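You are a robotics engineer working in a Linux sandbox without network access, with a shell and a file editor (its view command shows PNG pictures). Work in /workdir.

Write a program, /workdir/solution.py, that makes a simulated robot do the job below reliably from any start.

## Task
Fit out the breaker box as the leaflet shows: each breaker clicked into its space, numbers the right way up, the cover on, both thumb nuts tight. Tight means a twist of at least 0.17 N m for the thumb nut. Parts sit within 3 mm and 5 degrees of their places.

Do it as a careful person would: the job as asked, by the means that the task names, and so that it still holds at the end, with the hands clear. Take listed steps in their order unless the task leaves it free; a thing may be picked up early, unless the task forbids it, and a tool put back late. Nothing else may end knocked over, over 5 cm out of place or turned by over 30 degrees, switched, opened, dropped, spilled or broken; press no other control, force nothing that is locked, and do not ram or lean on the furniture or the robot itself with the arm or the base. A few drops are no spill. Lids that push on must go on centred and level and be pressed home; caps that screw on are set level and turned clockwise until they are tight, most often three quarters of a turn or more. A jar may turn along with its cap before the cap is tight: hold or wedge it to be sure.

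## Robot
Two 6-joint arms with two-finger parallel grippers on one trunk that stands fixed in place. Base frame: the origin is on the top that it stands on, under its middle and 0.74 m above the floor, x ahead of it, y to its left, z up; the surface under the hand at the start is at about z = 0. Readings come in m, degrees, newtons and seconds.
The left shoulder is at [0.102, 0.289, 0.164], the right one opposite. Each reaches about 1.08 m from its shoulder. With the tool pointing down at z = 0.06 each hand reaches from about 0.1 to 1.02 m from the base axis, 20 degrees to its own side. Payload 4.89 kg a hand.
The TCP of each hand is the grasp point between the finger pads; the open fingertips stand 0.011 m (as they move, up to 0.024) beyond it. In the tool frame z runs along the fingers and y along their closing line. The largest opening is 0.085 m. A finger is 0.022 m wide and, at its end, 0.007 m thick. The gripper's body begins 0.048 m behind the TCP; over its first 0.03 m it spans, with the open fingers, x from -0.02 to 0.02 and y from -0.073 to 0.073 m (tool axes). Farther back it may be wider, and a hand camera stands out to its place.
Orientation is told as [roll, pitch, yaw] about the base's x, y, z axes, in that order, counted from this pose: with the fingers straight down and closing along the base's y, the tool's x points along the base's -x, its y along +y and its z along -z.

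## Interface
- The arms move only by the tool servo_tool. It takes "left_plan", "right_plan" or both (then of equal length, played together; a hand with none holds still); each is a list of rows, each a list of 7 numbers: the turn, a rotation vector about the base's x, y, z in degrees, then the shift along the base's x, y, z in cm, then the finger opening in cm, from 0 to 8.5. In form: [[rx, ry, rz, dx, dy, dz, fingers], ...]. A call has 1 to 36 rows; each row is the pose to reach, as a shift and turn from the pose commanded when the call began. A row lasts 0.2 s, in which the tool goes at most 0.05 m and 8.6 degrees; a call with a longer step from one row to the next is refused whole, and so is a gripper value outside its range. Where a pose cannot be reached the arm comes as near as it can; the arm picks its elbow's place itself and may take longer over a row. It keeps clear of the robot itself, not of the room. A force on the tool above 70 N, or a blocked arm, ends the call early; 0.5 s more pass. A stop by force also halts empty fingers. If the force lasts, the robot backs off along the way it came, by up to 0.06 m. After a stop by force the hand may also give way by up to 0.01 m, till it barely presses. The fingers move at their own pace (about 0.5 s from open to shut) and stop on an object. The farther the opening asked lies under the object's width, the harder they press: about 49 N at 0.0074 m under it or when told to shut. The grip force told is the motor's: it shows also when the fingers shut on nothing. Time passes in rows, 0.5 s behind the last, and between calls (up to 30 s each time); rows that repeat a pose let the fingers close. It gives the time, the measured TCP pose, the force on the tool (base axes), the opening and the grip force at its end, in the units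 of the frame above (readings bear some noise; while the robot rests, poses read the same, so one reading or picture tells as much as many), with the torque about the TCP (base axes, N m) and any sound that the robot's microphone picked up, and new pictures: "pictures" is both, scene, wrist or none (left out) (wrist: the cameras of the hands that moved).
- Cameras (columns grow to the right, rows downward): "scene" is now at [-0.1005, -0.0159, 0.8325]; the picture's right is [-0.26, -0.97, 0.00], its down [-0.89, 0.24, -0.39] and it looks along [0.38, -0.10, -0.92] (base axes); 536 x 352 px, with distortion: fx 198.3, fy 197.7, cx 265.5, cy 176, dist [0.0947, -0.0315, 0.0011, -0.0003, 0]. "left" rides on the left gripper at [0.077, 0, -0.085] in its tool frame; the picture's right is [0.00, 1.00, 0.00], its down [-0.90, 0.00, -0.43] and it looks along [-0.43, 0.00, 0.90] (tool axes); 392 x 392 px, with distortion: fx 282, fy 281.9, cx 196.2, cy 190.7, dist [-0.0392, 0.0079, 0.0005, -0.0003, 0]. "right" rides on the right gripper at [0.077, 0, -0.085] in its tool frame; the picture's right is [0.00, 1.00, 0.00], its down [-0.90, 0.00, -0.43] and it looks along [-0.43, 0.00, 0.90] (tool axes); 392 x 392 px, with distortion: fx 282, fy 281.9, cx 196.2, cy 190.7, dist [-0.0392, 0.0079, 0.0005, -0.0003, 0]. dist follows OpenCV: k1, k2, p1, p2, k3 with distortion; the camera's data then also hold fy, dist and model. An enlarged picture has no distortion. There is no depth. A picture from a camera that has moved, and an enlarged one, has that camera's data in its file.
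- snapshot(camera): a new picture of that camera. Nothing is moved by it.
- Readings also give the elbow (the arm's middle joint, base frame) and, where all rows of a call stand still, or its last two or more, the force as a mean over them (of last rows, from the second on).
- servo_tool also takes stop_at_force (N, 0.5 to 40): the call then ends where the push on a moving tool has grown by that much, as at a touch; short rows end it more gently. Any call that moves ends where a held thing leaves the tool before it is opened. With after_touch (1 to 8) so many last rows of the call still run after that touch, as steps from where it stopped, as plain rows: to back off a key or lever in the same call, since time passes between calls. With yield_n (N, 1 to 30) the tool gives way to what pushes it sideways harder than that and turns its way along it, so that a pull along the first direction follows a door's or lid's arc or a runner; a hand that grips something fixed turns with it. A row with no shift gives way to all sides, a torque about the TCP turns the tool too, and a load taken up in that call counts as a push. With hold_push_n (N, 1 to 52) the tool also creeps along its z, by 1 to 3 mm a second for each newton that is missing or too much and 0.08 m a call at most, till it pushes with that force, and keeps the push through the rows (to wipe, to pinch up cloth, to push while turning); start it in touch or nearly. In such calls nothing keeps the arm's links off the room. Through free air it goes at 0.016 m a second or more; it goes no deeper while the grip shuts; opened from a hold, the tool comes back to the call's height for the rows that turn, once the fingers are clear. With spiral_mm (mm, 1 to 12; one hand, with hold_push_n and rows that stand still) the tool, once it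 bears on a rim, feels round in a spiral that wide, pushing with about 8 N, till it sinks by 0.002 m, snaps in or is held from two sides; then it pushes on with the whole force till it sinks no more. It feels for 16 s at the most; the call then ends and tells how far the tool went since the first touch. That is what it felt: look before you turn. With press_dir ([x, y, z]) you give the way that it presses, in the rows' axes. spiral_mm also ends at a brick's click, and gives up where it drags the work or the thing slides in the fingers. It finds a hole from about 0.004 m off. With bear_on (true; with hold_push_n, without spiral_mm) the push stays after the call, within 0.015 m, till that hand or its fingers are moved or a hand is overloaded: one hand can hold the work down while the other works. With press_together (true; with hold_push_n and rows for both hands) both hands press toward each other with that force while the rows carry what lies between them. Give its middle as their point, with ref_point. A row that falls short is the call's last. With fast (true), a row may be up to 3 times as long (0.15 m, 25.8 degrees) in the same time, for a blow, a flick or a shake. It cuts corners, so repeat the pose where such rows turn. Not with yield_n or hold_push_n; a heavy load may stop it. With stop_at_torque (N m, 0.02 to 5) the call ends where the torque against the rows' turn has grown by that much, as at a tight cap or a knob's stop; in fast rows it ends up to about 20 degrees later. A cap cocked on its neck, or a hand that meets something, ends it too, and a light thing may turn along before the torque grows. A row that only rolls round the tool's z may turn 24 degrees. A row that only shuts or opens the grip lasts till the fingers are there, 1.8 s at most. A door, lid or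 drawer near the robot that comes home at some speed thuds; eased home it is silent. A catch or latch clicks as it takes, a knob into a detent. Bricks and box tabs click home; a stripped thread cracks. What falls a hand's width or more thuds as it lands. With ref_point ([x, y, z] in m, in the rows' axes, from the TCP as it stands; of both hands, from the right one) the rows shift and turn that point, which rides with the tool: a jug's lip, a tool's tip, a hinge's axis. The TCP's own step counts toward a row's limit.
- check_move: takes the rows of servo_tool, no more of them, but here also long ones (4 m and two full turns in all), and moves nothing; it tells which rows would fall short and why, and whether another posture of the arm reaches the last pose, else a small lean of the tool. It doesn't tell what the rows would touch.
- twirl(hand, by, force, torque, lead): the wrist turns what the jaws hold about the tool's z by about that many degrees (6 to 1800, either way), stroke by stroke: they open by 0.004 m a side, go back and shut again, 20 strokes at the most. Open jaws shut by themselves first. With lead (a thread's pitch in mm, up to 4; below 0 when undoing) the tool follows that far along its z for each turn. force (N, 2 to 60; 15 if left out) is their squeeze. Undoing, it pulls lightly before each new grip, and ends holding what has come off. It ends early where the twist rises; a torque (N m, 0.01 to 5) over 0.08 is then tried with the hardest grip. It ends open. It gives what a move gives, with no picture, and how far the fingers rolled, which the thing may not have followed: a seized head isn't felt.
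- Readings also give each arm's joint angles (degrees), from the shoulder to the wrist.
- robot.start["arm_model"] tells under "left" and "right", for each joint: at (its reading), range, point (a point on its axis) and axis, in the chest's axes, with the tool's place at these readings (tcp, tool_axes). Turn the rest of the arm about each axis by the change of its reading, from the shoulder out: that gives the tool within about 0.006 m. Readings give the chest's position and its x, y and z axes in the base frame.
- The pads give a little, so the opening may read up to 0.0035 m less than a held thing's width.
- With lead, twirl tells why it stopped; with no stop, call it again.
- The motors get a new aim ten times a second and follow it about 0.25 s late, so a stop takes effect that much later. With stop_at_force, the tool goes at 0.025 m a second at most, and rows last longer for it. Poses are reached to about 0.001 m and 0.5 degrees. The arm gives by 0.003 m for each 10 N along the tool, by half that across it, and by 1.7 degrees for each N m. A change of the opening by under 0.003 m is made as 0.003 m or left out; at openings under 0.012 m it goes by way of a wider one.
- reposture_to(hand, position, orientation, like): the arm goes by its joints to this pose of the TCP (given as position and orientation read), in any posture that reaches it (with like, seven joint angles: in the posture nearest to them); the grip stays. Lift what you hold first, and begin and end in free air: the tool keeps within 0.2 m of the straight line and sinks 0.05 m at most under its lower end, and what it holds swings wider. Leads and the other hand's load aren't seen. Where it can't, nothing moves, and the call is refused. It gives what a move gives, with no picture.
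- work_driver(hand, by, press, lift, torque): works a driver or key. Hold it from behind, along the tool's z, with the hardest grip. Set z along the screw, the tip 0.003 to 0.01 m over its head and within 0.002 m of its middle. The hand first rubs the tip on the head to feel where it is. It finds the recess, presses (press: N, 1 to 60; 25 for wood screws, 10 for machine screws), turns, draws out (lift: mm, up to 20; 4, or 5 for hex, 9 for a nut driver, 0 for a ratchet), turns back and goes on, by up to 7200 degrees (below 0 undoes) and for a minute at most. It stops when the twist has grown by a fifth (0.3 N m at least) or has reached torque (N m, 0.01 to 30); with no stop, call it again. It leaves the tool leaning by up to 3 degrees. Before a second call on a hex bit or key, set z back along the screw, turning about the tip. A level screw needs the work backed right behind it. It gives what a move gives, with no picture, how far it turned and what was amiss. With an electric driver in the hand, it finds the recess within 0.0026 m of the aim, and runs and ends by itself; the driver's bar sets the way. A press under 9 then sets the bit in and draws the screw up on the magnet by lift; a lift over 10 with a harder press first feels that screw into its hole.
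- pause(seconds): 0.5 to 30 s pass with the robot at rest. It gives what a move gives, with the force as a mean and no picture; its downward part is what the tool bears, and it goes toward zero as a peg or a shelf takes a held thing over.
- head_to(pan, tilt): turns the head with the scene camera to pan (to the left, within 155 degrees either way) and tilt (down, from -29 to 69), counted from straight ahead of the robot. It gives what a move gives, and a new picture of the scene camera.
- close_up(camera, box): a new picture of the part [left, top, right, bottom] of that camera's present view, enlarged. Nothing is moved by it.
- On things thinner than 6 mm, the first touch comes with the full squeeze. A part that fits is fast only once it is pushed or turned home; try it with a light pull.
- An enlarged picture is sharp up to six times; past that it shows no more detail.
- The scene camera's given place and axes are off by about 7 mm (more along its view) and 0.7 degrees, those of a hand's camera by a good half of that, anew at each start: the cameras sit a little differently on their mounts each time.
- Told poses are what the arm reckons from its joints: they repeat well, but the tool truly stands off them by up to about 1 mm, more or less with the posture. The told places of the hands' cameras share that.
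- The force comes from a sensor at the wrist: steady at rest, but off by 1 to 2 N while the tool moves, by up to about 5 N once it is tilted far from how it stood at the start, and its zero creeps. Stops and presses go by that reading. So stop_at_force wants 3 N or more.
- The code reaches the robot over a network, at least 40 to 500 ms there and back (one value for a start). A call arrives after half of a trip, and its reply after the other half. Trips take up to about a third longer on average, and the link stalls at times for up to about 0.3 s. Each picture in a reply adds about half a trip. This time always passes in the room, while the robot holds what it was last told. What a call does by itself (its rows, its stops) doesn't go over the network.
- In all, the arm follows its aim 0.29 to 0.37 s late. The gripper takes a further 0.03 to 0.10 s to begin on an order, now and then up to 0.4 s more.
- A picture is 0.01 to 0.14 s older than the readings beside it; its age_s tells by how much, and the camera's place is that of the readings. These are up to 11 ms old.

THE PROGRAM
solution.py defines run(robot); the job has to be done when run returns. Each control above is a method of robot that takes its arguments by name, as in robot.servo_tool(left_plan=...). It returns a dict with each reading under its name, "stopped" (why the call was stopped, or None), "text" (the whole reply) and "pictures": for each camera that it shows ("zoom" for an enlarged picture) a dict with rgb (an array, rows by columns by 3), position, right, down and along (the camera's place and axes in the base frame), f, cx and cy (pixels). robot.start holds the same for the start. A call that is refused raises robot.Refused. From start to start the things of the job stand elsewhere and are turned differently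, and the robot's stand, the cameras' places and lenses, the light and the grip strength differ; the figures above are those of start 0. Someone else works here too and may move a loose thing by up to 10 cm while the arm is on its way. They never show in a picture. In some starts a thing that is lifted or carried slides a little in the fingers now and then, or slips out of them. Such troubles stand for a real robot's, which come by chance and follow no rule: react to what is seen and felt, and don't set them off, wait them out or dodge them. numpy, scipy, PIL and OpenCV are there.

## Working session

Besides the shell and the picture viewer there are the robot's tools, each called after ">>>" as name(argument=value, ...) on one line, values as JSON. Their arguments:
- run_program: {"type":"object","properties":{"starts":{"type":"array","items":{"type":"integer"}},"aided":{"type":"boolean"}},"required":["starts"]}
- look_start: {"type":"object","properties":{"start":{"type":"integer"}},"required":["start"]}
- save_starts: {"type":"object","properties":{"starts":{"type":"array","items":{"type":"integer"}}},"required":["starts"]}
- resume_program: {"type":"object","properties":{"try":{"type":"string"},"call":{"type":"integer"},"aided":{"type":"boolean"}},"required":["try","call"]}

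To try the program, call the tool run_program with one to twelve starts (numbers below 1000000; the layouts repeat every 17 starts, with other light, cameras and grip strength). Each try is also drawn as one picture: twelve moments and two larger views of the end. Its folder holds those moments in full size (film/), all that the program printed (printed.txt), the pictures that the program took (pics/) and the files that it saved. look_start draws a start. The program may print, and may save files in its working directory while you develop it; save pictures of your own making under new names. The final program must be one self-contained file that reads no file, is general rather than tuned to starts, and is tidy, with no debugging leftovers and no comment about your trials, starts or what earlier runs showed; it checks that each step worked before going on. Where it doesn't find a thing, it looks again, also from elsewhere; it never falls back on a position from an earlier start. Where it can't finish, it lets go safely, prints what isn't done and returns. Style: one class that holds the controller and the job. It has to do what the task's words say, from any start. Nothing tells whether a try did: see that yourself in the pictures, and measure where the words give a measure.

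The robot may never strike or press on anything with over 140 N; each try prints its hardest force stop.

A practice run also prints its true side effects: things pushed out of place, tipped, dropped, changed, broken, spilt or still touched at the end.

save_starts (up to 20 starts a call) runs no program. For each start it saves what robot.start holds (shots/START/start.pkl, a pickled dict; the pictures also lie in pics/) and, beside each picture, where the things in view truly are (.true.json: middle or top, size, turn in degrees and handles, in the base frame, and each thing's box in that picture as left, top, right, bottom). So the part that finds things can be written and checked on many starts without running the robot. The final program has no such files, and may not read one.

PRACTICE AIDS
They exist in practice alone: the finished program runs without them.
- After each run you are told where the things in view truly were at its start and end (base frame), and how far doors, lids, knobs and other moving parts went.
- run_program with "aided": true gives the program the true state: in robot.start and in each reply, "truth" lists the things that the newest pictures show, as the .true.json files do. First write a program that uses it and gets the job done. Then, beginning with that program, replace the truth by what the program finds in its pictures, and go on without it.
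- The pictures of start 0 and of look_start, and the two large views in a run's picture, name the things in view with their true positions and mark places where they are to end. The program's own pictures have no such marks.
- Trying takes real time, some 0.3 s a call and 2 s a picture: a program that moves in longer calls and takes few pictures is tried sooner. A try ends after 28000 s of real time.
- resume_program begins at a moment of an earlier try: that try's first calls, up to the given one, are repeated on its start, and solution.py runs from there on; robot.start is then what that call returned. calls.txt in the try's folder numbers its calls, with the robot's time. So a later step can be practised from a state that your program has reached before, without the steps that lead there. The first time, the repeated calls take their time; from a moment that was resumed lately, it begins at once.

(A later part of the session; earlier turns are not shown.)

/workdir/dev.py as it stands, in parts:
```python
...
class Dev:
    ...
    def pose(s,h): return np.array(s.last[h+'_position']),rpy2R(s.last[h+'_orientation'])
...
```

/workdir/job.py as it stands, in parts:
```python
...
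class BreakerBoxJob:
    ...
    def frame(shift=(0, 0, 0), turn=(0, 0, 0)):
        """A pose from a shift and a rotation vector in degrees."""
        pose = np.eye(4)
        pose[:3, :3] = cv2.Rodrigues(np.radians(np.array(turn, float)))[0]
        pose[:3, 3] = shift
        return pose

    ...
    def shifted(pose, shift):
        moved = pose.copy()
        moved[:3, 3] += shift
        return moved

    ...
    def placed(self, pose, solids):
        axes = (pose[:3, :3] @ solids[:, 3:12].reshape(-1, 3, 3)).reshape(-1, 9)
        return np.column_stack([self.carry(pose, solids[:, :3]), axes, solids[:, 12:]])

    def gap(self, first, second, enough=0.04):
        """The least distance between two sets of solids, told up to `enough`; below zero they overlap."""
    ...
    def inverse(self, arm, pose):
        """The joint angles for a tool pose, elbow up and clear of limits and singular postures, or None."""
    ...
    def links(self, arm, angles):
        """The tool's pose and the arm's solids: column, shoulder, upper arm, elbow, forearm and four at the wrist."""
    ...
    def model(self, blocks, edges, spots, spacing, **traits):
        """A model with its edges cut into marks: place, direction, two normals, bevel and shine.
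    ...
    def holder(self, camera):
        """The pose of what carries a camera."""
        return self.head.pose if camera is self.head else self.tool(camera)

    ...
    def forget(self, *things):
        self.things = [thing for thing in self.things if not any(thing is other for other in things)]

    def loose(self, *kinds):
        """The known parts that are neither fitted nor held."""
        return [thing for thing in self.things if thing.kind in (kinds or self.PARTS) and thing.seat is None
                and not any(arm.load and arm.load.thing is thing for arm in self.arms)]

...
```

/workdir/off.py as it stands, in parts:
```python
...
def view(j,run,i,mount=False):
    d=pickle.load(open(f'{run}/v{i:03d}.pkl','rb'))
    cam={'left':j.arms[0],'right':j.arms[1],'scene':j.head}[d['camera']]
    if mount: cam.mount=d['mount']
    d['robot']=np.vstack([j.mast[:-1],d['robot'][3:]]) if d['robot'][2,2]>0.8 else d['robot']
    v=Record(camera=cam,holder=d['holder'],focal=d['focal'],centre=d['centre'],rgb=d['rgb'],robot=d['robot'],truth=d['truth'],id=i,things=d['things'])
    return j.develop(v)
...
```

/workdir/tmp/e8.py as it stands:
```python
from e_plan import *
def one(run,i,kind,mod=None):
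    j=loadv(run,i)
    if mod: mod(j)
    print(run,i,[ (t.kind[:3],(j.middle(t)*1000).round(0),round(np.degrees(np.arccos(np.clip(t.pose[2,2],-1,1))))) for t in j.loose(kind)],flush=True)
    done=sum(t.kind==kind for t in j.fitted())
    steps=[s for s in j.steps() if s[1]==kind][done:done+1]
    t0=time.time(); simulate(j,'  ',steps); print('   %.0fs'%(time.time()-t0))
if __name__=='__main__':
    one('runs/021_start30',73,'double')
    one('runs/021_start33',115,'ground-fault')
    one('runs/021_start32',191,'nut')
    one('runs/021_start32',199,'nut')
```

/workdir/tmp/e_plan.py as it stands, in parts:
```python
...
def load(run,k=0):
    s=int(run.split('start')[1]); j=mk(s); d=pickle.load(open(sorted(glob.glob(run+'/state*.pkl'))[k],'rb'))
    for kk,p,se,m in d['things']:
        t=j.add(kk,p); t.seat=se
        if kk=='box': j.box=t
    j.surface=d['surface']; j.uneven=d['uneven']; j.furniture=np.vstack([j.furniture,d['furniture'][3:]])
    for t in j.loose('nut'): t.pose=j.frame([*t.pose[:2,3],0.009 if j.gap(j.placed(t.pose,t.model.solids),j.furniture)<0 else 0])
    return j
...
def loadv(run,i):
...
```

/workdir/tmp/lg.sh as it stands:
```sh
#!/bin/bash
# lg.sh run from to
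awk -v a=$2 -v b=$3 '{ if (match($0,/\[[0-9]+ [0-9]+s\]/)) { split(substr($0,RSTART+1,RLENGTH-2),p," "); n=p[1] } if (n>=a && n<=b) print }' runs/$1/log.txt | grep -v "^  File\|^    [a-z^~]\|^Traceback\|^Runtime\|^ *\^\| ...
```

```bash
cd /workdir; tmp/lg.sh 022_start37 100 400 250 | grep -v "^      \* .*servo_tool .*\[\]$" | grep -v twirl | sed 's/stopped in row \([0-9]*\) ([a-z]* hand): the force on the tool changed by as much as was asked.*/TOUCH/' | tail -n +1 | awk 'NR<=150'
```

```text
[100 291s] detect  1 v [32, 33] ['ground-fault@[327.4, 233.1, 43.1] tilt 0 m1.53']
[100 291s] plan left ground-fault@[337.4, 292.1, 43.3] tilt 0 w44 lean 0 SEAT cpu 0.0
      * [101 296s] servo_tool left p [395.8, 299.7, 134.5] F [-1.8, -0.6, -0.7] T [0.08, -0.19, -0.04] open 85.1 ['hardest press of base, trunk or arm so far: 63 N']
      * [103 299s] servo_tool left p [341.2, 287.7, 151.8] F [0.5, -0.1, -0.1] T [0.03, 0.06, 0.01] open 85.1 ['hardest press of base, trunk or arm so far: 63 N']
   refit single@[233.6, 232.5, 43.5] tilt 0 True 0.79/348 0.83/349 0.73/361 v [34, 35] moved 0.3
   refit ground-fault@[337.5, 292.1, 43.5] tilt 0 True 0.82/337 0.83/337 0.74/337 v [34, 35] moved 0.2
   refit single@[384.8, 172.1, 20.5] tilt 90 True 0.89/283 0.90/283 0.72/289 v [34, 35] moved 0.7
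   refit single@[331.1, 348.6, 43.2] tilt 0 True 0.85/243 0.86/243 0.74/243 v [34, 35] moved 0.4
   refit ground-fault@[327.7, 233.1, 43.6] tilt 0 True 0.71/394 0.72/393 0.81/393 v [34, 35] moved 0.6
[104 299s] plan left ground-fault@[337.5, 292.1, 43.5] tilt 0 w44 lean 0 SEAT cpu 0.0
      * [105 303s] servo_tool left p [337.4, 291.5, 138.2] F [0.4, -0.1, -0.4] T [0.01, 0.06, 0.01] open 60.5 ['hardest press of base, trunk or arm so far: 63 N']
      * [108 308s] servo_tool left p [337.4, 291.6, 78.4] F [0.2, 0.0, 0.0] T [-0.01, 0.02, 0.02] open 60.5 ['hardest press of base, trunk or arm so far: 63 N']
   hover 0.90/152 v 36
      * [109 309s] servo_tool left p [337.2, 291.6, 78.8] F [-0.7, -0.3, 0.6] T [0.06, -0.08, 0.01] open 44.0 ['hardest press of base, trunk or arm so far: 63 N']
   grip v37 0.91/128 marks 112 change [-0.1, -0.1, 0.0] [-0.0, -0.0, 0.0] open 44.0
      * [111 312s] servo_tool left p [337.3, 291.6, 93.2] F [0.0, -0.1, -2.1] T [0.0, -0.01, 0.0] open 44.0 ['hardest press of base, trunk or arm so far: 63 N']
      * [112 314s] servo_tool left p [337.0, 291.6, 137.9] F [0.4, 0.1, -1.7] T [-0.01, 0.06, 0.0] open 44.0 ['hardest press of base, trunk or arm so far: 63 N']
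   INDUCED DROP row 11 of 20
      * [113 319s] servo_tool left p [-37.3, -151.3, 185.2] F [0.5, -0.3, -0.7] T [-0.09, 0.01, 0.0] open 64.3 ['heard: thud', 'hardest press of base, trunk or arm so far: 63 N']
[113 319s] MISHAP the ground-fault has slipped out  v 37 lost [383.0, 77.0, 151.0]
      * [114 320s] servo_tool left p [382.4, 77.1, 199.3] F [-0.6, 0.1, -0.1] T [-0.03, -0.11, -0.02] open 72.3 ['hardest press of base, trunk or arm so far: 63 N']
      * [115 326s] servo_tool left p [352.9, 691.3, 241.4] F [0.3, -0.3, -0.4] T [0.07, 0.05, -0.01] open 72.3 ['hardest press of base, trunk or arm so far: 63 N']
      * [116 331s] servo_tool left p [-153.0, 667.4, 265.6] F [0.0, -0.3, -0.7] T [0.07, 0.0, 0.0] open 72.3 ['hardest press of base, trunk or arm so far: 63 N']
      * [118 338s] servo_tool left p [388.6, 179.9, 201.7] F [-0.5, 1.3, -1.4] T [-0.26, -0.01, 0.05] open 85.1 ['hardest press of base, trunk or arm so far: 63 N']
      * [120 342s] servo_tool left p [353.2, 64.8, 223.8] F [0.4, 0.0, 0.1] T [0.01, 0.07, 0.0] open 85.1 ['hardest press of base, trunk or arm so far: 63 N']
      * [122 346s] servo_tool left p [449.1, 1.7, 202.5] F [-2.0, -0.6, -0.5] T [0.09, -0.23, -0.08] open 85.1 ['hardest press of base, trunk or arm so far: 63 N']
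[123 346s] detect FALLEN ['ground-fault'] [0.223, 0.543, -0.083, 0.237] cpu 22 1 v [38, 39, 40, 41] ['ground-fault@[467.7, -5.9, 34.4] tilt 133 m1.64']
[123 346s] plan left ground-fault@[240.4, 170.9, 43.2] tilt 0 w44 lean 0 SEAT cpu 0.0
      * [124 371s] servo_tool left p [299.5, 160.8, 133.4] F [-1.6, -0.5, -0.3] T [0.09, -0.2, -0.06] open 85.1 ['hardest press of base, trunk or arm so far: 63 N']
      * [126 375s] servo_tool left p [245.3, 124.4, 141.0] F [0.0, -1.7, 0.5] T [0.2, 0.01, -0.01] open 85.1 ['hardest press of base, trunk or arm so far: 63 N']
   refit single@[233.6, 233.2, 42.5] tilt 0 True 0.84/394 0.84/394 0.76/392 v [42, 43] moved 1.1
   refit single@[384.8, 172.1, 20.5] tilt 90 None 0.26/133 v [42, 43] moved 0.0
   refit ground-fault@[240.6, 171.3, 42.7] tilt 0 True 0.83/373 0.83/373 0.77/373 v [42, 43] moved 0.6
   refit ground-fault@[327.9, 233.3, 42.8] tilt 0 True 0.80/287 0.81/287 0.81/267 v [42, 43] moved 0.9
[127 375s] plan left ground-fault@[240.6, 171.3, 42.7] tilt 0 w44 lean 0 SEAT cpu 0.0
      * [128 380s] servo_tool left p [240.8, 171.2, 137.3] F [0.4, -0.3, 0.2] T [0.07, 0.05, 0.0] open 60.5 ['hardest press of base, trunk or arm so far: 63 N']
      * [131 385s] servo_tool left p [240.1, 171.2, 77.6] F [0.2, 0.2, 0.4] T [-0.03, 0.02, 0.0] open 60.5 ['hardest press of base, trunk or arm so far: 63 N']
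   hover 0.88/152 v 44
      * [132 387s] servo_tool left p [240.1, 171.2, 77.8] F [0.2, -0.3, 0.1] T [0.04, -0.01, 0.01] open 44.0 ['hardest press of base, trunk or arm so far: 63 N']
   grip v45 0.84/122 marks 105 change [-0.1, -0.1, -0.0] [-0.0, -0.0, -0.0] open 44.0
      * [134 390s] servo_tool left p [240.1, 171.5, 92.7] F [0.3, 0.0, -1.4] T [0.0, 0.05, -0.02] open 44.0 ['hardest press of base, trunk or arm so far: 63 N']
      * [135 392s] servo_tool left p [239.9, 171.3, 137.5] F [0.6, 0.1, -1.6] T [0.0, 0.08, 0.0] open 44.0 ['hardest press of base, trunk or arm so far: 63 N']
      * [136 398s] servo_tool left p [-88.3, 0.4, 160.1] F [0.3, -0.3, -1.4] T [-0.04, 0.02, -0.02] open 44.0 ['hardest press of base, trunk or arm so far: 63 N']
   load v46 0.98/105 change [0.5, 0.0, -0.6] [0.0, 0.1, -0.0] vs ideal [0.2, -0.1, -0.5] [-0.0, -0.1, -0.0] open 44.0
   box v46 0.94/274 change [-0.7, 0.4, -0.0] -0.1
      * [138 400s] servo_tool left p [-88.1, 0.2, 147.6] F [0.1, -0.3, -1.0] T [-0.06, 0.01, 0.0] open 44.0 ['hardest press of base, trunk or arm so far: 63 N']
      * [139 406s] servo_tool left p [-88.6, -0.4, 80.2] F [-0.4, -0.7, 0.5] T [-0.01, -0.02, 0.0] open 44.0 ['hardest press of base, trunk or arm so far: 63 N', "TOUCH
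      * [140 408s] servo_tool left p [-89.2, -0.4, 80.0] F [3.0, -1.7, 15.1] T [0.1, 0.13, -0.01] open 44.0 ['hardest press of base, trunk or arm so far: 63 N']
      * [141 410s] servo_tool left p [-89.3, 0.2, 79.8] F [3.2, -2.7, 21.4] T [0.26, 0.13, -0.02] open 44.0 ['hardest press of base, trunk or arm so far: 63 N']
      * [142 411s] servo_tool left p [-88.9, -0.5, 78.9] F [8.1, -2.5, 29.4] T [0.26, 0.21, -0.02] open 44.0 ['heard: snap', 'hardest press of base, trunk or arm so far: 63 N']
      * [143 413s] servo_tool left p [-88.9, -0.5, 78.9] F [-0.0, -0.5, 0.5] T [-0.01, 0.04, -0.01] open 44.0 ['hardest press of base, trunk or arm so far: 63 N']
      * [144 414s] servo_tool left p [335.4, -76.2, 79.9] F [0.1, -0.1, 0.0] T [0.03, 0.03, 0.01] open 52.5 ['hardest press of base, trunk or arm so far: 63 N']
      * [145 416s] servo_tool left p [334.8, -75.9, 139.8] F [0.0, 0.1, -0.8] T [0.0, 0.01, -0.02] open 52.5 ['hardest press of base, trunk or arm so far: 63 N']
   box v47 0.75/543 change [-0.3, -0.6, -0.0] -0.11
[146 416s] === install ground-fault [12.7, 0.0, 11.0] real 1169
[146 416s] plan left ground-fault@[327.9, 233.3, 42.8] tilt 0 w44 lean 0 SEAT cpu 0.0
      * [147 420s] servo_tool left p [307.1, 192.6, 141.5] F [1.2, -1.9, 0.0] T [0.26, 0.16, 0.11] open 85.1 ['hardest press of base, trunk or arm so far: 63 N']
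      * [149 424s] servo_tool left p [322.3, 231.6, 151.7] F [0.3, -0.2, -0.6] T [0.03, 0.04, -0.01] open 85.1 ['hardest press of base, trunk or arm so far: 63 N']
   refit single@[233.1, 232.8, 42.5] tilt 0 True 0.88/341 0.88/340 0.77/347 v [48, 49] moved 0.6
   refit single@[384.8, 172.1, 20.5] tilt 90 False 0.31/195 0.31/199 0.31/196 v [48, 49] moved 0.0
   refit single@[331.1, 349.4, 42.8] tilt 0 True 0.86/345 0.87/344 0.73/345 v [48, 49] moved 0.9
   refit ground-fault@[327.8, 233.1, 42.9] tilt 0 True 0.74/295 0.72/301 0.81/301 v [48, 49] moved 0.3
[150 424s] detect  1 v [48, 49] ['single@[385.1, 160.6, 20.9] tilt 75 m1.71']
[150 424s] plan left ground-fault@[327.8, 233.1, 42.9] tilt 0 w44 lean 0 SEAT cpu 0.0
      * [151 430s] servo_tool left p [327.7, 232.9, 137.3] F [0.5, 0.0, -0.3] T [0.0, 0.07, 0.01] open 60.5 ['hardest press of base, trunk or arm so far: 63 N']
      * [154 435s] servo_tool left p [327.1, 232.7, 78.4] F [0.3, -0.1, -0.1] T [0.03, 0.04, 0.01] open 60.5 ['hardest press of base, trunk or arm so far: 63 N']
   hover 0.86/154 v 50
      * [155 436s] servo_tool left p [327.0, 232.7, 78.6] F [-1.6, 0.6, 4.7] T [-0.02, 0.03, 0.0] open 44.0 ['hardest press of base, trunk or arm so far: 63 N']
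   grip v51 0.86/128 marks 112 change [-0.1, -0.1, -0.1] [-0.0, -0.0, -0.0] open 44.0
      * [157 439s] servo_tool left p [327.6, 232.8, 92.7] F [0.0, -0.3, -1.7] T [0.07, -0.01, -0.01] open 44.0 ['hardest press of base, trunk or arm so far: 63 N']
      * [158 441s] servo_tool left p [327.1, 232.7, 137.6] F [0.6, -0.5, -1.8] T [0.07, 0.08, -0.01] open 44.0 ['hardest press of base, trunk or arm so far: 63 N']
      * [159 447s] servo_tool left p [13.1, 0.7, 160.5] F [-0.2, -0.3, -1.6] T [0.0, 0.06, -0.01] open 44.0 ['hardest press of base, trunk or arm so far: 63 N']
   load v52 0.93/112 change [0.4, 0.0, -0.5] [-0.0, -0.0, 0.0] vs ideal [0.5, -0.1, 0.2] [-0.0, -0.1, 0.0] open 44.0
   box v52 0.77/420 change [0.1, 0.1, -0.0] -0.03
      * [161 449s] servo_tool left p [12.7, 0.6, 148.9] F [0.1, -0.4, -0.8] T [-0.05, 0.03, 0.01] open 44.0 ['hardest press of base, trunk or arm so far: 63 N']
      * [162 455s] servo_tool left p [13.1, 0.3, 80.8] F [0.3, 0.1, 0.6] T [0.02, 0.0, 0.0] open 44.0 ['hardest press of base, trunk or arm so far: 63 N', "TOUCH
      * [163 457s] servo_tool left p [12.9, 0.4, 80.5] F [3.9, -0.9, 15.8] T [0.2, 0.17, -0.03] open 44.0 ['hardest press of base, trunk or arm so far: 63 N']
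      * [164 458s] servo_tool left p [13.4, 0.1, 79.6] F [7.2, -3.2, 24.1] T [0.1, 0.25, -0.03] open 44.0 ['heard: snap', 'hardest press of base, trunk or arm so far: 63 N']
      * [165 460s] servo_tool left p [13.4, 0.1, 79.6] F [-0.3, -0.2, 0.2] T [0.02, 0.1, -0.04] open 44.0 ['hardest press of base, trunk or arm so far: 63 N']
      * [166 461s] servo_tool left p [253.1, -15.8, 80.6] F [0.5, -0.1, -0.4] T [0.01, 0.09, 0.01] open 52.5 ['hardest press of base, trunk or arm so far: 63 N']
      * [167 463s] servo_tool left p [252.7, -15.4, 140.0] F [0.1, -0.2, -0.8] T [0.03, 0.0, -0.02] open 52.5 ['hardest press of base, trunk or arm so far: 63 N']
   box v53 0.77/544 change [0.2, -0.2, -0.0] 0.1
[168 463s] === install ground-fault [88.9, 0.0, 11.0] real 1298
[168 463s] plan right ground-fault@[467.7, -5.9, 34.4] tilt 133 w76 lean 35 to [400.0, 93.0] lean 35 up 0 cpu 6.2
      * [169 476s] servo_tool left p [450.2, 566.1, 206.1] F [-0.3, -0.5, -0.4] T [0.1, -0.05, 0.0] open 52.5 ['hardest press of base, trunk or arm so far: 63 N']
      * [170 481s] servo_tool left p [-33.8, 755.3, 255.1] F [0.5, 0.1, -0.4] T [0.02, 0.09, 0.01] open 52.5 ['hardest press of base, trunk or arm so far: 63 N']
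      * [171 483s] servo_tool left p [-153.2, 667.1, 266.8] F [0.2, 0.4, -0.7] T [-0.04, 0.05, -0.02] open 52.5 ['hardest press of base, trunk or arm so far: 63 N']
      * [172 497s] servo_tool right p [457.2, -52.7, 130.0] F [-0.7, -1.4, 2.3] T [0.09, -0.05, -0.02] open 85.1 ['hardest press of base, trunk or arm so far: 63 N']
      * [174 500s] servo_tool right p [452.7, 3.8, 140.3] F [-0.8, -0.6, 1.0] T [0.1, -0.1, 0.0] open 85.1 ['hardest press of base, trunk or arm so far: 63 N']
   refit ground-fault@[467.7, -4.6, 34.9] tilt 133 True 0.91/216 0.91/216 0.95/216 v [54, 55] moved 1.4
[175 500s] plan right ground-fault@[467.7, -4.6, 34.9] tilt 133 w45 lean 47 to [520.0, 324.0] lean 23 up 0 cpu 6.2
      * [176 511s] servo_tool right p [469.4, 67.7, 114.7] F [-0.9, 0.8, 0.6] T [-0.07, -0.12, 0.05] open 61.1 ['hardest press of base, trunk or arm so far: 63 N']
      * [179 516s] servo_tool right p [472.2, 23.6, 74.9] F [-0.6, 0.8, 0.1] T [-0.12, -0.07, 0.02] open 61.1 ['hardest press of base, trunk or arm so far: 63 N']
   hover 0.87/119 v 56
      * [180 518s] servo_tool right p [472.1, 23.9, 75.1] F [-0.7, 0.8, -0.5] T [-0.18, -0.08, 0.05] open 44.8 ['hardest press of base, trunk or arm so far: 63 N']
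   grip v57 0.90/80 marks 75 change [0.4, 0.0, 0.1] [-0.0, -0.0, 0.0] open 44.8
      * [182 521s] servo_tool right p [471.8, 23.9, 89.6] F [-0.6, 0.7, -1.7] T [-0.13, -0.1, 0.02] open 44.8 ['hardest press of base, trunk or arm so far: 63 N']
      * [183 523s] servo_tool right p [472.4, 23.7, 134.4] F [-0.9, 1.1, -1.5] T [-0.14, -0.08, 0.02] open 44.8 ['hardest press of base, trunk or arm so far: 63 N']
      * [184 528s] servo_tool right p [502.8, 346.5, 123.5] F [-2.2, -1.6, 0.7] T [0.21, -0.18, 0.06] open 44.8 ['hardest press of base, trunk or arm so far: 63 N']
   load v58 0.95/75 change [-0.6, 0.0, 1.1] [-0.0, 0.3, 0.0] vs ideal [-0.4, 0.0, 1.6] [-0.0, 0.5, 0.0] open 44.8
      * [187 531s] servo_tool right p [501.4, 346.2, 101.5] F [-2.6, -1.3, 1.6] T [0.16, -0.17, 0.06] open 44.8 ['hardest press of base, trunk or arm so far: 63 N']
      * [188 534s] servo_tool right p [501.8, 346.2, 84.0] F [-1.8, -0.4, 3.4] T [0.07, -0.15, 0.0] open 44.8 ['hardest press of base, trunk or arm so far: 63 N', "TOUCH
      * [189 535s] servo_tool right p [501.8, 346.2, 83.9] F [-1.8, -0.3, 2.8] T [0.04, -0.1, 0.01] open 53.1 ['hardest press of base, trunk or arm so far: 63 N']
      * [190 537s] servo_tool right p [477.3, 346.5, 138.4] F [-2.3, -0.6, 1.5] T [0.08, -0.24, 0.0] open 53.1 ['hardest press of base, trunk or arm so far: 63 N']
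[190 537s] plan left ground-fault@[520.1, 358.2, 38.3] tilt 90 w25 lean 45 to [520.0, 358.0] lean 45 up 1 cpu 1.0
      * [191 548s] servo_tool right p [216.7, -712.4, 263.9] F [-0.2, 0.1, 1.5] T [0.02, 0.0, -0.01] open 53.1 ['hardest press of base, trunk or arm so far: 63 N']
      * [192 551s] servo_tool right p [-153.2, -667.0, 266.1] F [0.2, -1.2, 1.3] T [0.19, 0.04, 0.01] open 53.1 ['hardest press of base, trunk or arm so far: 63 N']
      * [193 558s] servo_tool left p [501.3, 414.2, 129.6] F [0.6, 1.3, -0.9] T [-0.21, 0.05, -0.1] open 85.1 ['hardest press of base, trunk or arm so far: 63 N']
      * [195 561s] servo_tool left p [524.2, 361.9, 147.8] F [-0.7, 0.2, -0.9] T [-0.02, -0.1, 0.0] open 85.1 ['hardest press of base, trunk or arm so far: 63 N']
   refit ground-fault@[520.3, 357.0, 38.0] tilt 90 True 0.81/189 0.81/196 0.79/205 v [59, 60] moved 1.3
[196 561s] plan left ground-fault@[520.3, 357.0, 38.0] tilt 90 w25 lean 45 to [520.0, 358.0] lean 45 up 1 cpu 1.0
      * [197 566s] servo_tool left p [520.8, 408.3, 97.6] F [-0.6, 1.3, -0.9] T [-0.21, -0.07, 0.04] open 41.3 ['hardest press of base, trunk or arm so far: 63 N']
      * [200 571s] servo_tool left p [520.5, 365.8, 55.4] F [-0.1, 1.6, -0.6] T [-0.2, -0.01, 0.0] open 41.3 ['hardest press of base, trunk or arm so far: 63 N']
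   hover 0.75/90 v 61
      * [201 573s] servo_tool left p [520.4, 365.9, 55.5] F [-0.4, 1.8, -0.7] T [-0.22, -0.04, 0.01] open 24.3 ['hardest press of base, trunk or arm so far: 63 N']
   grip v62 0.93/56 marks 53 change [-0.1, -0.0, -0.1] [-0.0, 0.0, -0.0] open 24.3
      * [203 575s] servo_tool left p [520.0, 365.6, 70.6] F [-0.5, 1.4, -2.7] T [-0.26, -0.06, 0.02] open 24.3 ['hardest press of base, trunk or arm so far: 63 N']
      * [204 577s] servo_tool left p [520.1, 365.2, 115.6] F [-0.5, 1.5, -2.4] T [-0.25, -0.07, 0.0] open 24.3 ['hardest press of base, trunk or arm so far: 63 N']
      * [205 584s] servo_tool left p [511.4, 342.8, 83.6] F [0.6, -2.5, -0.5] T [0.19, 0.1, 0.17] open 24.3 ['hardest press of base, trunk or arm so far: 63 N']
   load v63 0.99/51 change [2.1, -0.0, -0.4] [0.0, 3.3, -0.0] vs ideal [2.0, -0.0, -0.5] [-0.0, 3.5, -0.0] open 24.3
      * [208 586s] servo_tool left p [510.6, 342.4, 61.8] F [0.5, -2.9, -0.5] T [0.23, 0.08, 0.19] open 24.3 ['hardest press of base, trunk or arm so far: 63 N']
      * [209 589s] servo_tool left p [510.6, 342.5, 44.2] F [0.4, -3.1, 1.0] T [0.13, 0.08, 0.15] open 24.3 ['hardest press of base, trunk or arm so far: 63 N', "TOUCH
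      * [210 591s] servo_tool left p [510.6, 342.6, 44.2] F [0.7, -2.1, 0.8] T [0.16, 0.12, 0.17] open 32.8 ['hardest press of base, trunk or arm so far: 63 N']
      * [211 593s] servo_tool left p [488.3, 303.5, 84.1] F [1.1, -2.3, 0.6] T [0.19, 0.15, 0.2] open 32.8 ['hardest press of base, trunk or arm so far: 63 N']
[211 593s] plan left ground-fault@[519.7, 358.3, 35.3] tilt 0 w44 lean 0 SEAT cpu 0.0
      * [212 596s] servo_tool left p [517.0, 339.2, 142.6] F [-0.1, -0.1, -0.4] T [0.04, -0.03, -0.01] open 85.1 ['hardest press of base, trunk or arm so far: 63 N']
      * [214 600s] servo_tool left p [540.1, 415.7, 126.0] F [-0.9, 0.9, -1.3] T [-0.18, -0.1, 0.07] open 85.1 ['hardest press of base, trunk or arm so far: 63 N']
   refit ground-fault@[521.8, 360.9, 34.5] tilt 0 True 0.58/328 0.60/331 0.61/331 v [64, 65] moved 3.4
[215 600s] plan left ground-fault@[521.8, 360.9, 34.5] tilt 0 w44 lean 0 SEAT cpu 0.0
      * [216 604s] servo_tool left p [521.9, 361.2, 129.9] F [0.1, 0.2, -0.4] T [-0.02, 0.04, -0.01] open 60.5 ['hardest press of base, trunk or arm so far: 63 N']
      * [219 608s] servo_tool left p [522.0, 361.1, 69.8] F [-0.2, 0.4, 0.2] T [-0.03, -0.03, 0.01] open 60.5 ['hardest press of base, trunk or arm so far: 63 N']
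   hover 0.69/131 v 66
      * [220 611s] servo_tool left p [522.0, 360.6, 70.0] F [-0.3, -0.2, -0.3] T [-0.02, -0.06, 0.01] open 44.0 ['hardest press of base, trunk or arm so far: 63 N']
   grip v67 0.64/100 marks 77 change [0.5, 0.0, 0.1] [-0.0, -0.0, -0.0] open 44.0
      * [222 613s] servo_tool left p [522.0, 360.7, 84.5] F [-0.5, 0.1, -1.7] T [0.01, -0.08, -0.01] open 44.0 ['hardest press of base, trunk or arm so far: 63 N']
      * [223 615s] servo_tool left p [521.8, 360.7, 129.4] F [-0.4, -0.4, -1.9] T [0.05, -0.06, -0.02] open 44.0 ['hardest press of base, trunk or arm so far: 63 N']
      * [224 622s] servo_tool left p [68.5, -64.9, 155.0] F [0.6, -0.5, -1.5] T [-0.08, -0.01, 0.01] open 44.0 ['hardest press of base, trunk or arm so far: 63 N']
      * [225 624s] servo_tool left p [88.7, 0.1, 161.0] F [-0.1, -0.4, -1.9] T [-0.01, 0.05, 0.0] open 44.0 ['hardest press of base, trunk or arm so far: 63 N']
   load v68 0.85/74 change [0.2, -0.0, -0.7] [0.0, -0.2, 0.0] vs ideal [0.8, -0.0, -0.0] [-0.0, 0.1, 0.0] open 44.0
   box v68 0.86/375 change [0.6, 0.3, -0.0] 0.21
      * [227 626s] servo_tool left p [88.3, -0.1, 148.5] F [0.5, 0.2, -1.4] T [0.02, -0.07, 0.02] open 44.0 ['hardest press of base, trunk or arm so far: 63 N']
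      * [228 631s] servo_tool left p [87.8, -0.1, 91.8] F [0.4, -0.3, 0.4] T [-0.05, 0.02, 0.01] open 44.0 ['hardest press of base, trunk or arm so far: 63 N', "TOUCH
      * [229 633s] servo_tool left p [88.2, -0.3, 95.8] F [0.0, 0.1, -1.8] T [0.03, -0.02, 0.01] open 44.0 ['hardest press of base, trunk or arm so far: 63 N']
      * [230 634s] servo_tool left p [88.4, -0.2, 96.0] F [0.2, 0.5, -1.6] T [0.06, -0.09, 0.0] open 44.0 ['hardest press of base, trunk or arm so far: 63 N']
      * [231 636s] servo_tool left p [87.7, -0.2, 91.8] F [-0.2, -0.2, 0.1] T [0.02, 0.01, 0.01] open 44.0 ['hardest press of base, trunk or arm so far: 63 N', "TOUCH
      * [232 638s] servo_tool left p [88.2, -0.1, 95.7] F [-0.1, 0.6, -1.4] T [0.09, -0.03, 0.0] open 44.0 ['hardest press of base, trunk or arm so far: 63 N']
      * [233 639s] servo_tool left p [89.7, -0.3, 95.5] F [0.2, 0.7, -1.6] T [0.07, -0.08, 0.01] open 44.0 ['hardest press of base, trunk or arm so far: 63 N']
      * [234 641s] servo_tool left p [89.2, -0.3, 91.9] F [-0.1, -0.1, 0.3] T [-0.04, 0.03, 0.01] open 44.0 ['hardest press of base, trunk or arm so far: 63 N', "TOUCH
      * [235 642s] servo_tool left p [89.6, -0.6, 95.8] F [-0.1, 0.3, -1.6] T [0.05, -0.01, -0.01] open 44.0 ['hardest press of base, trunk or arm so far: 63 N']
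      * [236 644s] servo_tool left p [88.5, -0.0, 95.4] F [0.1, 0.1, -1.5] T [0.01, 0.0, 0.01] open 44.0 ['hardest press of base, trunk or arm so far: 63 N']
```

```bash
cd /workdir; for f in runs/0{17,20,21,22}*/log.txt; do n=$(grep -c "hardest press" $f); if [ $n -gt 0 ]; then echo $f $n; grep -o "hardest press[^']*" $f | uniq; grep -m1 -B7 "hardest press" $f | cut -c1-280; fi; done
```

```text
runs/017_start21/log.txt 296
hardest press of base, trunk or arm so far: 40 N
[42 115s] plan right double@[223.0, 352.6, 33.6] tilt 90 w44 lean 23 to [100.0, 196.0] lean 68 up 1 cpu 0.5
   refit double@[222.4, 352.1, 32.4] tilt 90 True 0.82/321 0.81/321 0.89/315 v [19, 20] moved 1.5
   refit single@[229.6, 241.2, 42.3] tilt 0 True 0.79/279 0.81/279 0.66/288 v [19, 20] moved 1.5
[49 159s] plan right double@[222.4, 352.1, 32.4] tilt 90 w44 lean 23 to [100.0, 196.0] lean 68 up 1 cpu 0.8
   hover 0.94/213 v 21
   load v22 0.97/92 change [-1.5, -0.1, -0.2] [-0.0, 0.2, -0.1] vs ideal [-1.5, -0.1, 0.0] [-0.0, 0.1, -0.1] open 44.0
   load v23 0.51/80 0.46/77 0.50/74 best 0.80 of 31 change [-3.5, 0.1, -13.6] [0.0, -16.9, 0.1] vs ideal [-5.0, -0.0, -13.6] [-0.0, -16.8, 0.0] open 44.8
      * [60 185s] servo_tool right p [114.7, 188.9, 72.2] F [3.7, 0.0, -6.5] T [0.21, 0.48, 0.14] open 44.8 ['the right wrist leant on something, up to 48 N', 'hardest press of base, trunk or arm so far: 40 N', "stopped in row 6 (right hand): the force on the tool changed by as m
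runs/022_start37/log.txt 348
hardest press of base, trunk or arm so far: 63 N
[50 150s] plan right double@[139.9, 298.0, 29.4] tilt 97 w44 lean 30 to [570.0, 395.0] lean 22 up 0 cpu 1.3
   refit single@[232.5, 232.6, 44.1] tilt 0 True 0.82/201 0.84/200 0.84/174 v [21, 22] moved 2.4
   refit double@[139.4, 299.1, 29.5] tilt 96 True 0.91/241 0.90/241 0.85/238 v [21, 22] moved 1.1
[56 182s] plan right double@[139.4, 299.1, 29.5] tilt 96 w44 lean 37 to [500.0, 338.0] lean 60 up 1 cpu 0.7
   hover 0.96/209 v 23
   grip v24 0.94/74 marks 74 change [-0.6, -0.0, 0.0] [-0.0, -0.0, -0.0] open 44.0
   load v25 0.97/74 change [0.4, -0.0, 1.0] [-0.0, 1.0, 0.0] vs ideal [-0.8, -0.1, 1.4] [-0.0, 1.1, -0.0] open 44.0
      * [69 217s] servo_tool right p [490.0, 340.5, 75.8] F [-2.9, -1.0, -0.1] T [0.03, 0.0, 0.05] open 44.0 ['the right forearm leant on something, up to 63 N', 'hardest press of base, trunk or arm so far: 63 N']
```

```bash
cd /workdir; tmp/lg.sh 022_start37 44 76 330 | sed 's/stopped in row \([0-9]*\) ([a-z]* hand): the force on the tool changed by as much as was asked.*/TOUCH/'; cat > tmp/e11.py <<'E'
from e8 import *
run='runs/022_start37'; j=loadv(run,25); v=view(j,run,25,True); a=j.arms[1]
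j.forget(*j.loose('double'))
for dz in (0,-0.022,-0.04):
    q=j.inverse(a,j.shifted(v.holder,(0,0,dz))); pose,L=j.links(a,q); print(dz,np.degrees(q).round(1),pose[:3,3],pose[:3,2])
    for k,l in enumerate(L):
        ax=l[3:12].reshape(3,3)[:,2]*l[14]
        G=[(j.gap(l[None],j.placed(t.pose,t.model.solids)),t.kind) for t in j.things]+[(j.gap(l[None],j.table),'table'),(j.gap(l[None],j.furniture),'furn'),(j.gap(l[None],j.mast),'mast')]
        print('  ',k,((l[:3]-ax)*1000).round(),((l[:3]+ax)*1000).round(),[(n,round(g*1000)) for g,n in G if g<0.04])
print([(t.kind,t.pose) for t in j.things if t.kind=='leaflet'])
print([t for t in pickle.load(open(run+'/v001.pkl','rb'))['truth'] if 'leaf' in t['name']])
E
PYTHONPATH=$PYTHONPATH:/workdir/tmp python tmp/e11.py; ls runs/022_start37/film
```

```text
[46 141s] plan left double@[139.9, 298.0, 29.4] tilt 97 w44 lean 45 to [540.0, 378.0] lean 52 up 1 cpu 0.4
      * [48 147s] check_move left p [77.6, 251.8, 76.8] F [2.0, -1.9, 1.1] T [0.14, 0.3, 0.27] open 60.5 ["left hand would fall short: row 3 (row 3: the arm would meet the robot's body; short by 0.004 m and 0.0 degrees; another posture of the arm reaches the last pose)"]
[48 147s] MISHAP the left arm doesn't reach the double that way  v 20 lost None
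[50 150s] plan right double@[139.9, 298.0, 29.4] tilt 97 w44 lean 30 to [570.0, 395.0] lean 22 up 0 cpu 1.3
   refit single@[232.5, 232.6, 44.1] tilt 0 True 0.82/201 0.84/200 0.84/174 v [21, 22] moved 2.4
   refit double@[139.4, 299.1, 29.5] tilt 96 True 0.91/241 0.90/241 0.85/238 v [21, 22] moved 1.1
[56 182s] plan right double@[139.4, 299.1, 29.5] tilt 96 w44 lean 37 to [500.0, 338.0] lean 60 up 1 cpu 0.7
   hover 0.96/209 v 23
   grip v24 0.94/74 marks 74 change [-0.6, -0.0, 0.0] [-0.0, -0.0, -0.0] open 44.0
   load v25 0.97/74 change [0.4, -0.0, 1.0] [-0.0, 1.0, 0.0] vs ideal [-0.8, -0.1, 1.4] [-0.0, 1.1, -0.0] open 44.0
      * [69 217s] servo_tool right p [490.0, 340.5, 75.8] F [-2.9, -1.0, -0.1] T [0.03, 0.0, 0.05] open 44.0 ['the right forearm leant on something, up to 63 N', 'hardest press of base, trunk or arm so far: 63 N']
      * [70 219s] servo_tool right p [490.1, 340.7, 75.4] F [-3.0, -1.0, 2.2] T [0.04, -0.02, 0.05] open 52.5 ['the right forearm leant on something, up to 63 N', 'hardest press of base, trunk or arm so far: 63 N']
      * [71 221s] servo_tool right p [437.3, 338.8, 93.8] F [-3.1, -0.8, 2.0] T [0.04, -0.03, 0.0] open 52.5 ['the right forearm leant on something, up to 58 N', 'hardest press of base, trunk or arm so far: 63 N']
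[71 221s] plan left double@[500.2, 341.1, 41.0] tilt 1 w44 lean 1 SEAT cpu 0.0
      * [72 231s] servo_tool right p [349.5, -520.8, 271.3] F [-0.1, 0.6, 0.6] T [-0.07, -0.02, -0.01] open 52.5 ['hardest press of base, trunk or arm so far: 63 N']
      * [73 236s] servo_tool right p [-130.2, -684.9, 266.5] F [-0.6, 0.0, 0.2] T [0.03, -0.1, 0.0] open 52.5 ['hardest press of base, trunk or arm so far: 63 N']
      * [74 237s] servo_tool right p [-153.9, -666.9, 266.3] F [0.2, -0.4, 0.9] T [0.08, 0.02, 0.01] open 52.5 ['hardest press of base, trunk or arm so far: 63 N']
      * [75 243s] servo_tool left p [478.8, 398.3, 138.2] F [0.5, 1.9, -0.8] T [-0.28, 0.05, -0.1] open 85.1 ['hardest press of base, trunk or arm so far: 63 N']
0 [  64.1   59.7   62.5  158.8  141.3 -133.6] [0.489 0.338 0.109] [ 0.865 -0.004 -0.502]
   0 [  60. -420.    0.] [  60. -420.  184.] [('table', -65), ('furn', 40)]
   1 [  24. -403.  164.] [ -84. -350.  164.] []
   2 [ -64. -360.  164.] [ 96. -30. 379.] []
   3 [193. -77. 379.] [ 85. -24. 379.] []
   4 [214. -87. 379.] [359. 212. 170.] []
   5 [379. 202. 170.] [245. 267. 170.] []
   6 [245. 267. 170.] [280. 339. 230.] []
   7 [262. 339. 240.] [366. 339. 180.] []
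   8 [366. 339. 180.] [401. 339. 160.] []
-0.022 [  64.1   61.5   62.4  160.6  141.3 -133.6] [0.489 0.338 0.087] [ 0.865 -0.004 -0.502]
   0 [  60. -420.    0.] [  60. -420.  184.] [('table', -65), ('furn', 40)]
   1 [  24. -403.  164.] [ -84. -350.  164.] []
   2 [ -64. -360.  164.] [ 99. -24. 367.] []
   3 [196. -71. 367.] [ 88. -18. 367.] []
   4 [217. -81. 367.] [359. 212. 148.] [('ground-fault', 34)]
   5 [379. 202. 148.] [245. 267. 148.] [('single', 34), ('ground-fault', 30)]
   6 [245. 267. 148.] [280. 339. 208.] [('single', 34)]
   7 [262. 339. 218.] [366. 339. 158.] []
   8 [366. 339. 158.] [401. 339. 138.] []
-0.04 [  64.1   63.1   62.2  162.   141.3 -133.6] [0.489 0.338 0.069] [ 0.865 -0.004 -0.502]
   0 [  60. -420.    0.] [  60. -420.  184.] [('table', -65), ('furn', 40)]
   1 [  24. -403.  164.] [ -84. -350.  164.] []
   2 [ -64. -360.  164.] [101. -19. 357.] []
   3 [198. -66. 357.] [ 91. -14. 357.] []
   4 [219. -76. 357.] [359. 212. 130.] [('ground-fault', 17)]
   5 [379. 202. 130.] [245. 267. 130.] [('single', 18), ('ground-fault', 12), ('ground-fault', 33)]
   6 [245. 267. 130.] [280. 339. 190.] [('single', 18)]
   7 [262. 339. 200.] [366. 339. 140.] [('ground-fault', 36), ('single', 27)]
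   8 [366. 339. 140.] [401. 339. 120.] [('ground-fault', 31), ('single', 25)]
[('leaflet', array([[ 0.014,  0.481, -0.877,  0.464],
       [-1.   ,  0.006, -0.012, -0.04 ],
       [-0.   ,  0.877,  0.481,  0.005],
       [ 0.   ,  0.   ,  0.   ,  1.   ]]))]
[]
00_0s.png
01_47s.png
02_104s.png
03_176s.png
04_257s.png
05_371s.png
06_458s.png
07_641s.png
08_876s.png
09_1085s.png
10_1334s.png
11_1585s.png
```

```bash
cd /workdir; cat > tmp/e11.py <<'E'
from e8 import *
run='runs/017_start21'; j=loadv(run,23); v=view(j,run,23,True); a=j.arms[1]
j.forget(*j.loose('double')); a.limits[:]=[-7,7]
T=v.holder.copy(); print(T)
d=pickle.load(open(run+'/v023.pkl','rb')); print(d['loads'])
T=T@j.frame(turn=(0,0,0))
for rot in (0,-16.8,16.8):
    U=T@j.frame(turn=(0,rot,0)); U[:3,3]=(0.1147,0.1889,0.0722)
    q=j.inverse(a,U); pose,L=j.links(a,q); print(rot,np.degrees(q).round(1),pose[:3,3],pose[:3,2])
    for k,l in enumerate(L[3:],3):
        ax=l[3:12].reshape(3,3)[:,2]*l[14]
        G=[(j.gap(l[None],j.placed(t.pose,t.model.solids)),t.kind) for t in j.things]+[(j.gap(l[None],j.table),'table'),(j.gap(l[None],j.furniture),'furn'),(j.gap(l[None],j.mast),'mast')]
        print('  ',k,((l[:3]-ax)*1000).round(),((l[:3]+ax)*1000).round(),[(n,round(g*1000)) for g,n in G if g<0.04])
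E
PYTHONPATH=$PYTHONPATH:/workdir/tmp python tmp/e11.py; grep -A6 -m1 "load v23" runs/017_start21/log.txt | cut -c1-300;  PYTHONPATH=$PYTHONPATH:/workdir/tmp python tmp/vv.py 2>&1 | tail -3; cat tmp/vv.py
```

```text
[[-0.333  0.5   -0.799  0.109]
 [ 0.192  0.866  0.462  0.191]
 [ 0.923  0.001 -0.384  0.107]
 [ 0.     0.     0.     1.   ]]
[('right', 'double', array([[-0.384,  0.001,  0.923, -0.058],
       [-0.   ,  1.   , -0.001, -0.   ],
       [-0.923, -0.001, -0.384,  0.036],
       [ 0.   ,  0.   ,  0.   ,  1.   ]]))]
0 [ 49.5  31.6 113.4 121.4  24.8  64.3] [0.115 0.189 0.072] [-0.799  0.462 -0.384]
   3 [ 182. -231.  526.] [  90. -153.  526.] []
   4 [ 199. -246.  526.] [345. -75. 205.] []
   5 [362. -89. 205.] [249.   7. 205.] []
   6 [249.   7. 205.] [308.  77. 165.] []
   7 [324.  68. 173.] [228. 123. 127.] [('box', 35)]
   8 [228. 123. 127.] [196. 142. 111.] [('box', 27)]
-16.8 [ 53.3  27.2 113.3 132.5  39.9  79.6] [0.115 0.189 0.072] [-0.669  0.387 -0.635]
   3 [ 152. -246.  542.] [  56. -175.  542.] []
   4 [ 171. -260.  542.] [319. -60. 240.] []
   5 [337. -73. 240.] [218.  16. 240.] []
   6 [218.  16. 240.] [277.  95. 226.] []
   7 [290.  88. 239.] [210. 134. 162.] []
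   8 [210. 134. 162.] [183. 149. 137.] []
16.8 [ 47.7  37.7 105.4  78.6  13.6  24.9] [0.115 0.189 0.072] [-0.862  0.497 -0.101]
   3 [ 213. -208.  500.] [ 124. -127.  500.] []
   4 [ 230. -223.  500.] [388. -49. 187.] []
   5 [405. -64. 187.] [294.  37. 187.] []
   6 [294.  37. 187.] [323.  69.  97.] [('box', -7)]
   7 [340.  59.  99.] [237. 118.  87.] [('box', -7), ('single', 37), ('ground-fault', 19)]
   8 [237. 118.  87.] [203. 138.  83.] [('box', -1), ('ground-fault', 18), ('table', 40)]
   load v23 0.51/80 0.46/77 0.50/74 best 0.80 of 31 change [-3.5, 0.1, -13.6] [0.0, -16.9, 0.1] vs ideal [-5.0, -0.0, -13.6] [-0.0, -16.8, 0.0] open 44.8
      * [60 185s] servo_tool right p [114.7, 188.9, 72.2] F [3.7, 0.0, -6.5] T [0.21, 0.48, 0.14] open 44.8 ['the right wrist leant on something, up to 48 N', 'hardest press of base, trunk or arm so far: 40 N', "stopped in row 6 (right hand): the force on the tool changed by as much as was asked; th
      * [61 187s] servo_tool right p [114.4, 188.7, 73.6] F [3.9, 0.2, -4.1] T [0.21, 0.5, 0.18] open 56.0 ['the right wrist leant on something, up to 16 N', 'hardest press of base, trunk or arm so far: 40 N']
      * [62 188s] servo_tool right p [123.8, 182.3, 74.1] F [4.0, 0.4, -4.3] T [0.2, 0.52, 0.21] open 56.0 ['the right wrist leant on something, up to 28 N', 'hardest press of base, trunk or arm so far: 40 N', 'stops so far: 1', 'stopped in row 3 (right hand): the arm was blocked; the commanded pose
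[62 188s] plan left double@[100.8, 197.1, 43.4] tilt 0 w44 lean 0 SEAT cpu 0.0
[62 188s] MISHAP the right arm has no free way  v 23
      * [63 189s] servo_tool right p [123.8, 182.3, 74.1] F [3.7, 0.2, -4.2] T [0.2, 0.5, 0.16] open 56.0 ['the right wrist leant on something, up to 6 N', 'hardest press of base, trunk or arm so far: 40 N', 'stops so far: 1']
    out,cols,sc=sys.argv[1],int(sys.argv[2]),float(sys.argv[3]); ims=[]
                ~~~~~~~~^^^
IndexError: list index out of range
# vv.py out cols scale run:id ...
import sys,pickle,cv2,numpy as np
out,cols,sc=sys.argv[1],int(sys.argv[2]),float(sys.argv[3]); ims=[]
for a in sys.argv[4:]:
    r,i=a.split(':'); r=r if '_' in r else '021_start'+r
    d=pickle.load(open('/workdir/runs/%s/v%03d.pkl'%(r,int(i)),'rb')); im=d['rgb'][:,:,::-1]
    im=cv2.resize(im,None,fx=sc*392/im.shape[0],fy=sc*392/im.shape[0],interpolation=cv2.INTER_CUBIC); im=(255*(im/255.)**0.75).astype(np.uint8)
    cv2.putText(im,a,(3,14),0,0.45,(0,255,255),1); ims.append(im)
h=max(i.shape[0] for i in ims);w=max(i.shape[1] for i in ims)
ims=[cv2.copyMakeBorder(i,0,h-i.shape[0],0,w-i.shape[1],0) for i in ims]
while len(ims)%cols: ims.append(ims[0]*0)
cv2.imwrite(out,np.vstack([np.hstack(ims[i:i+cols]) for i in range(0,len(ims),cols)]))
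```

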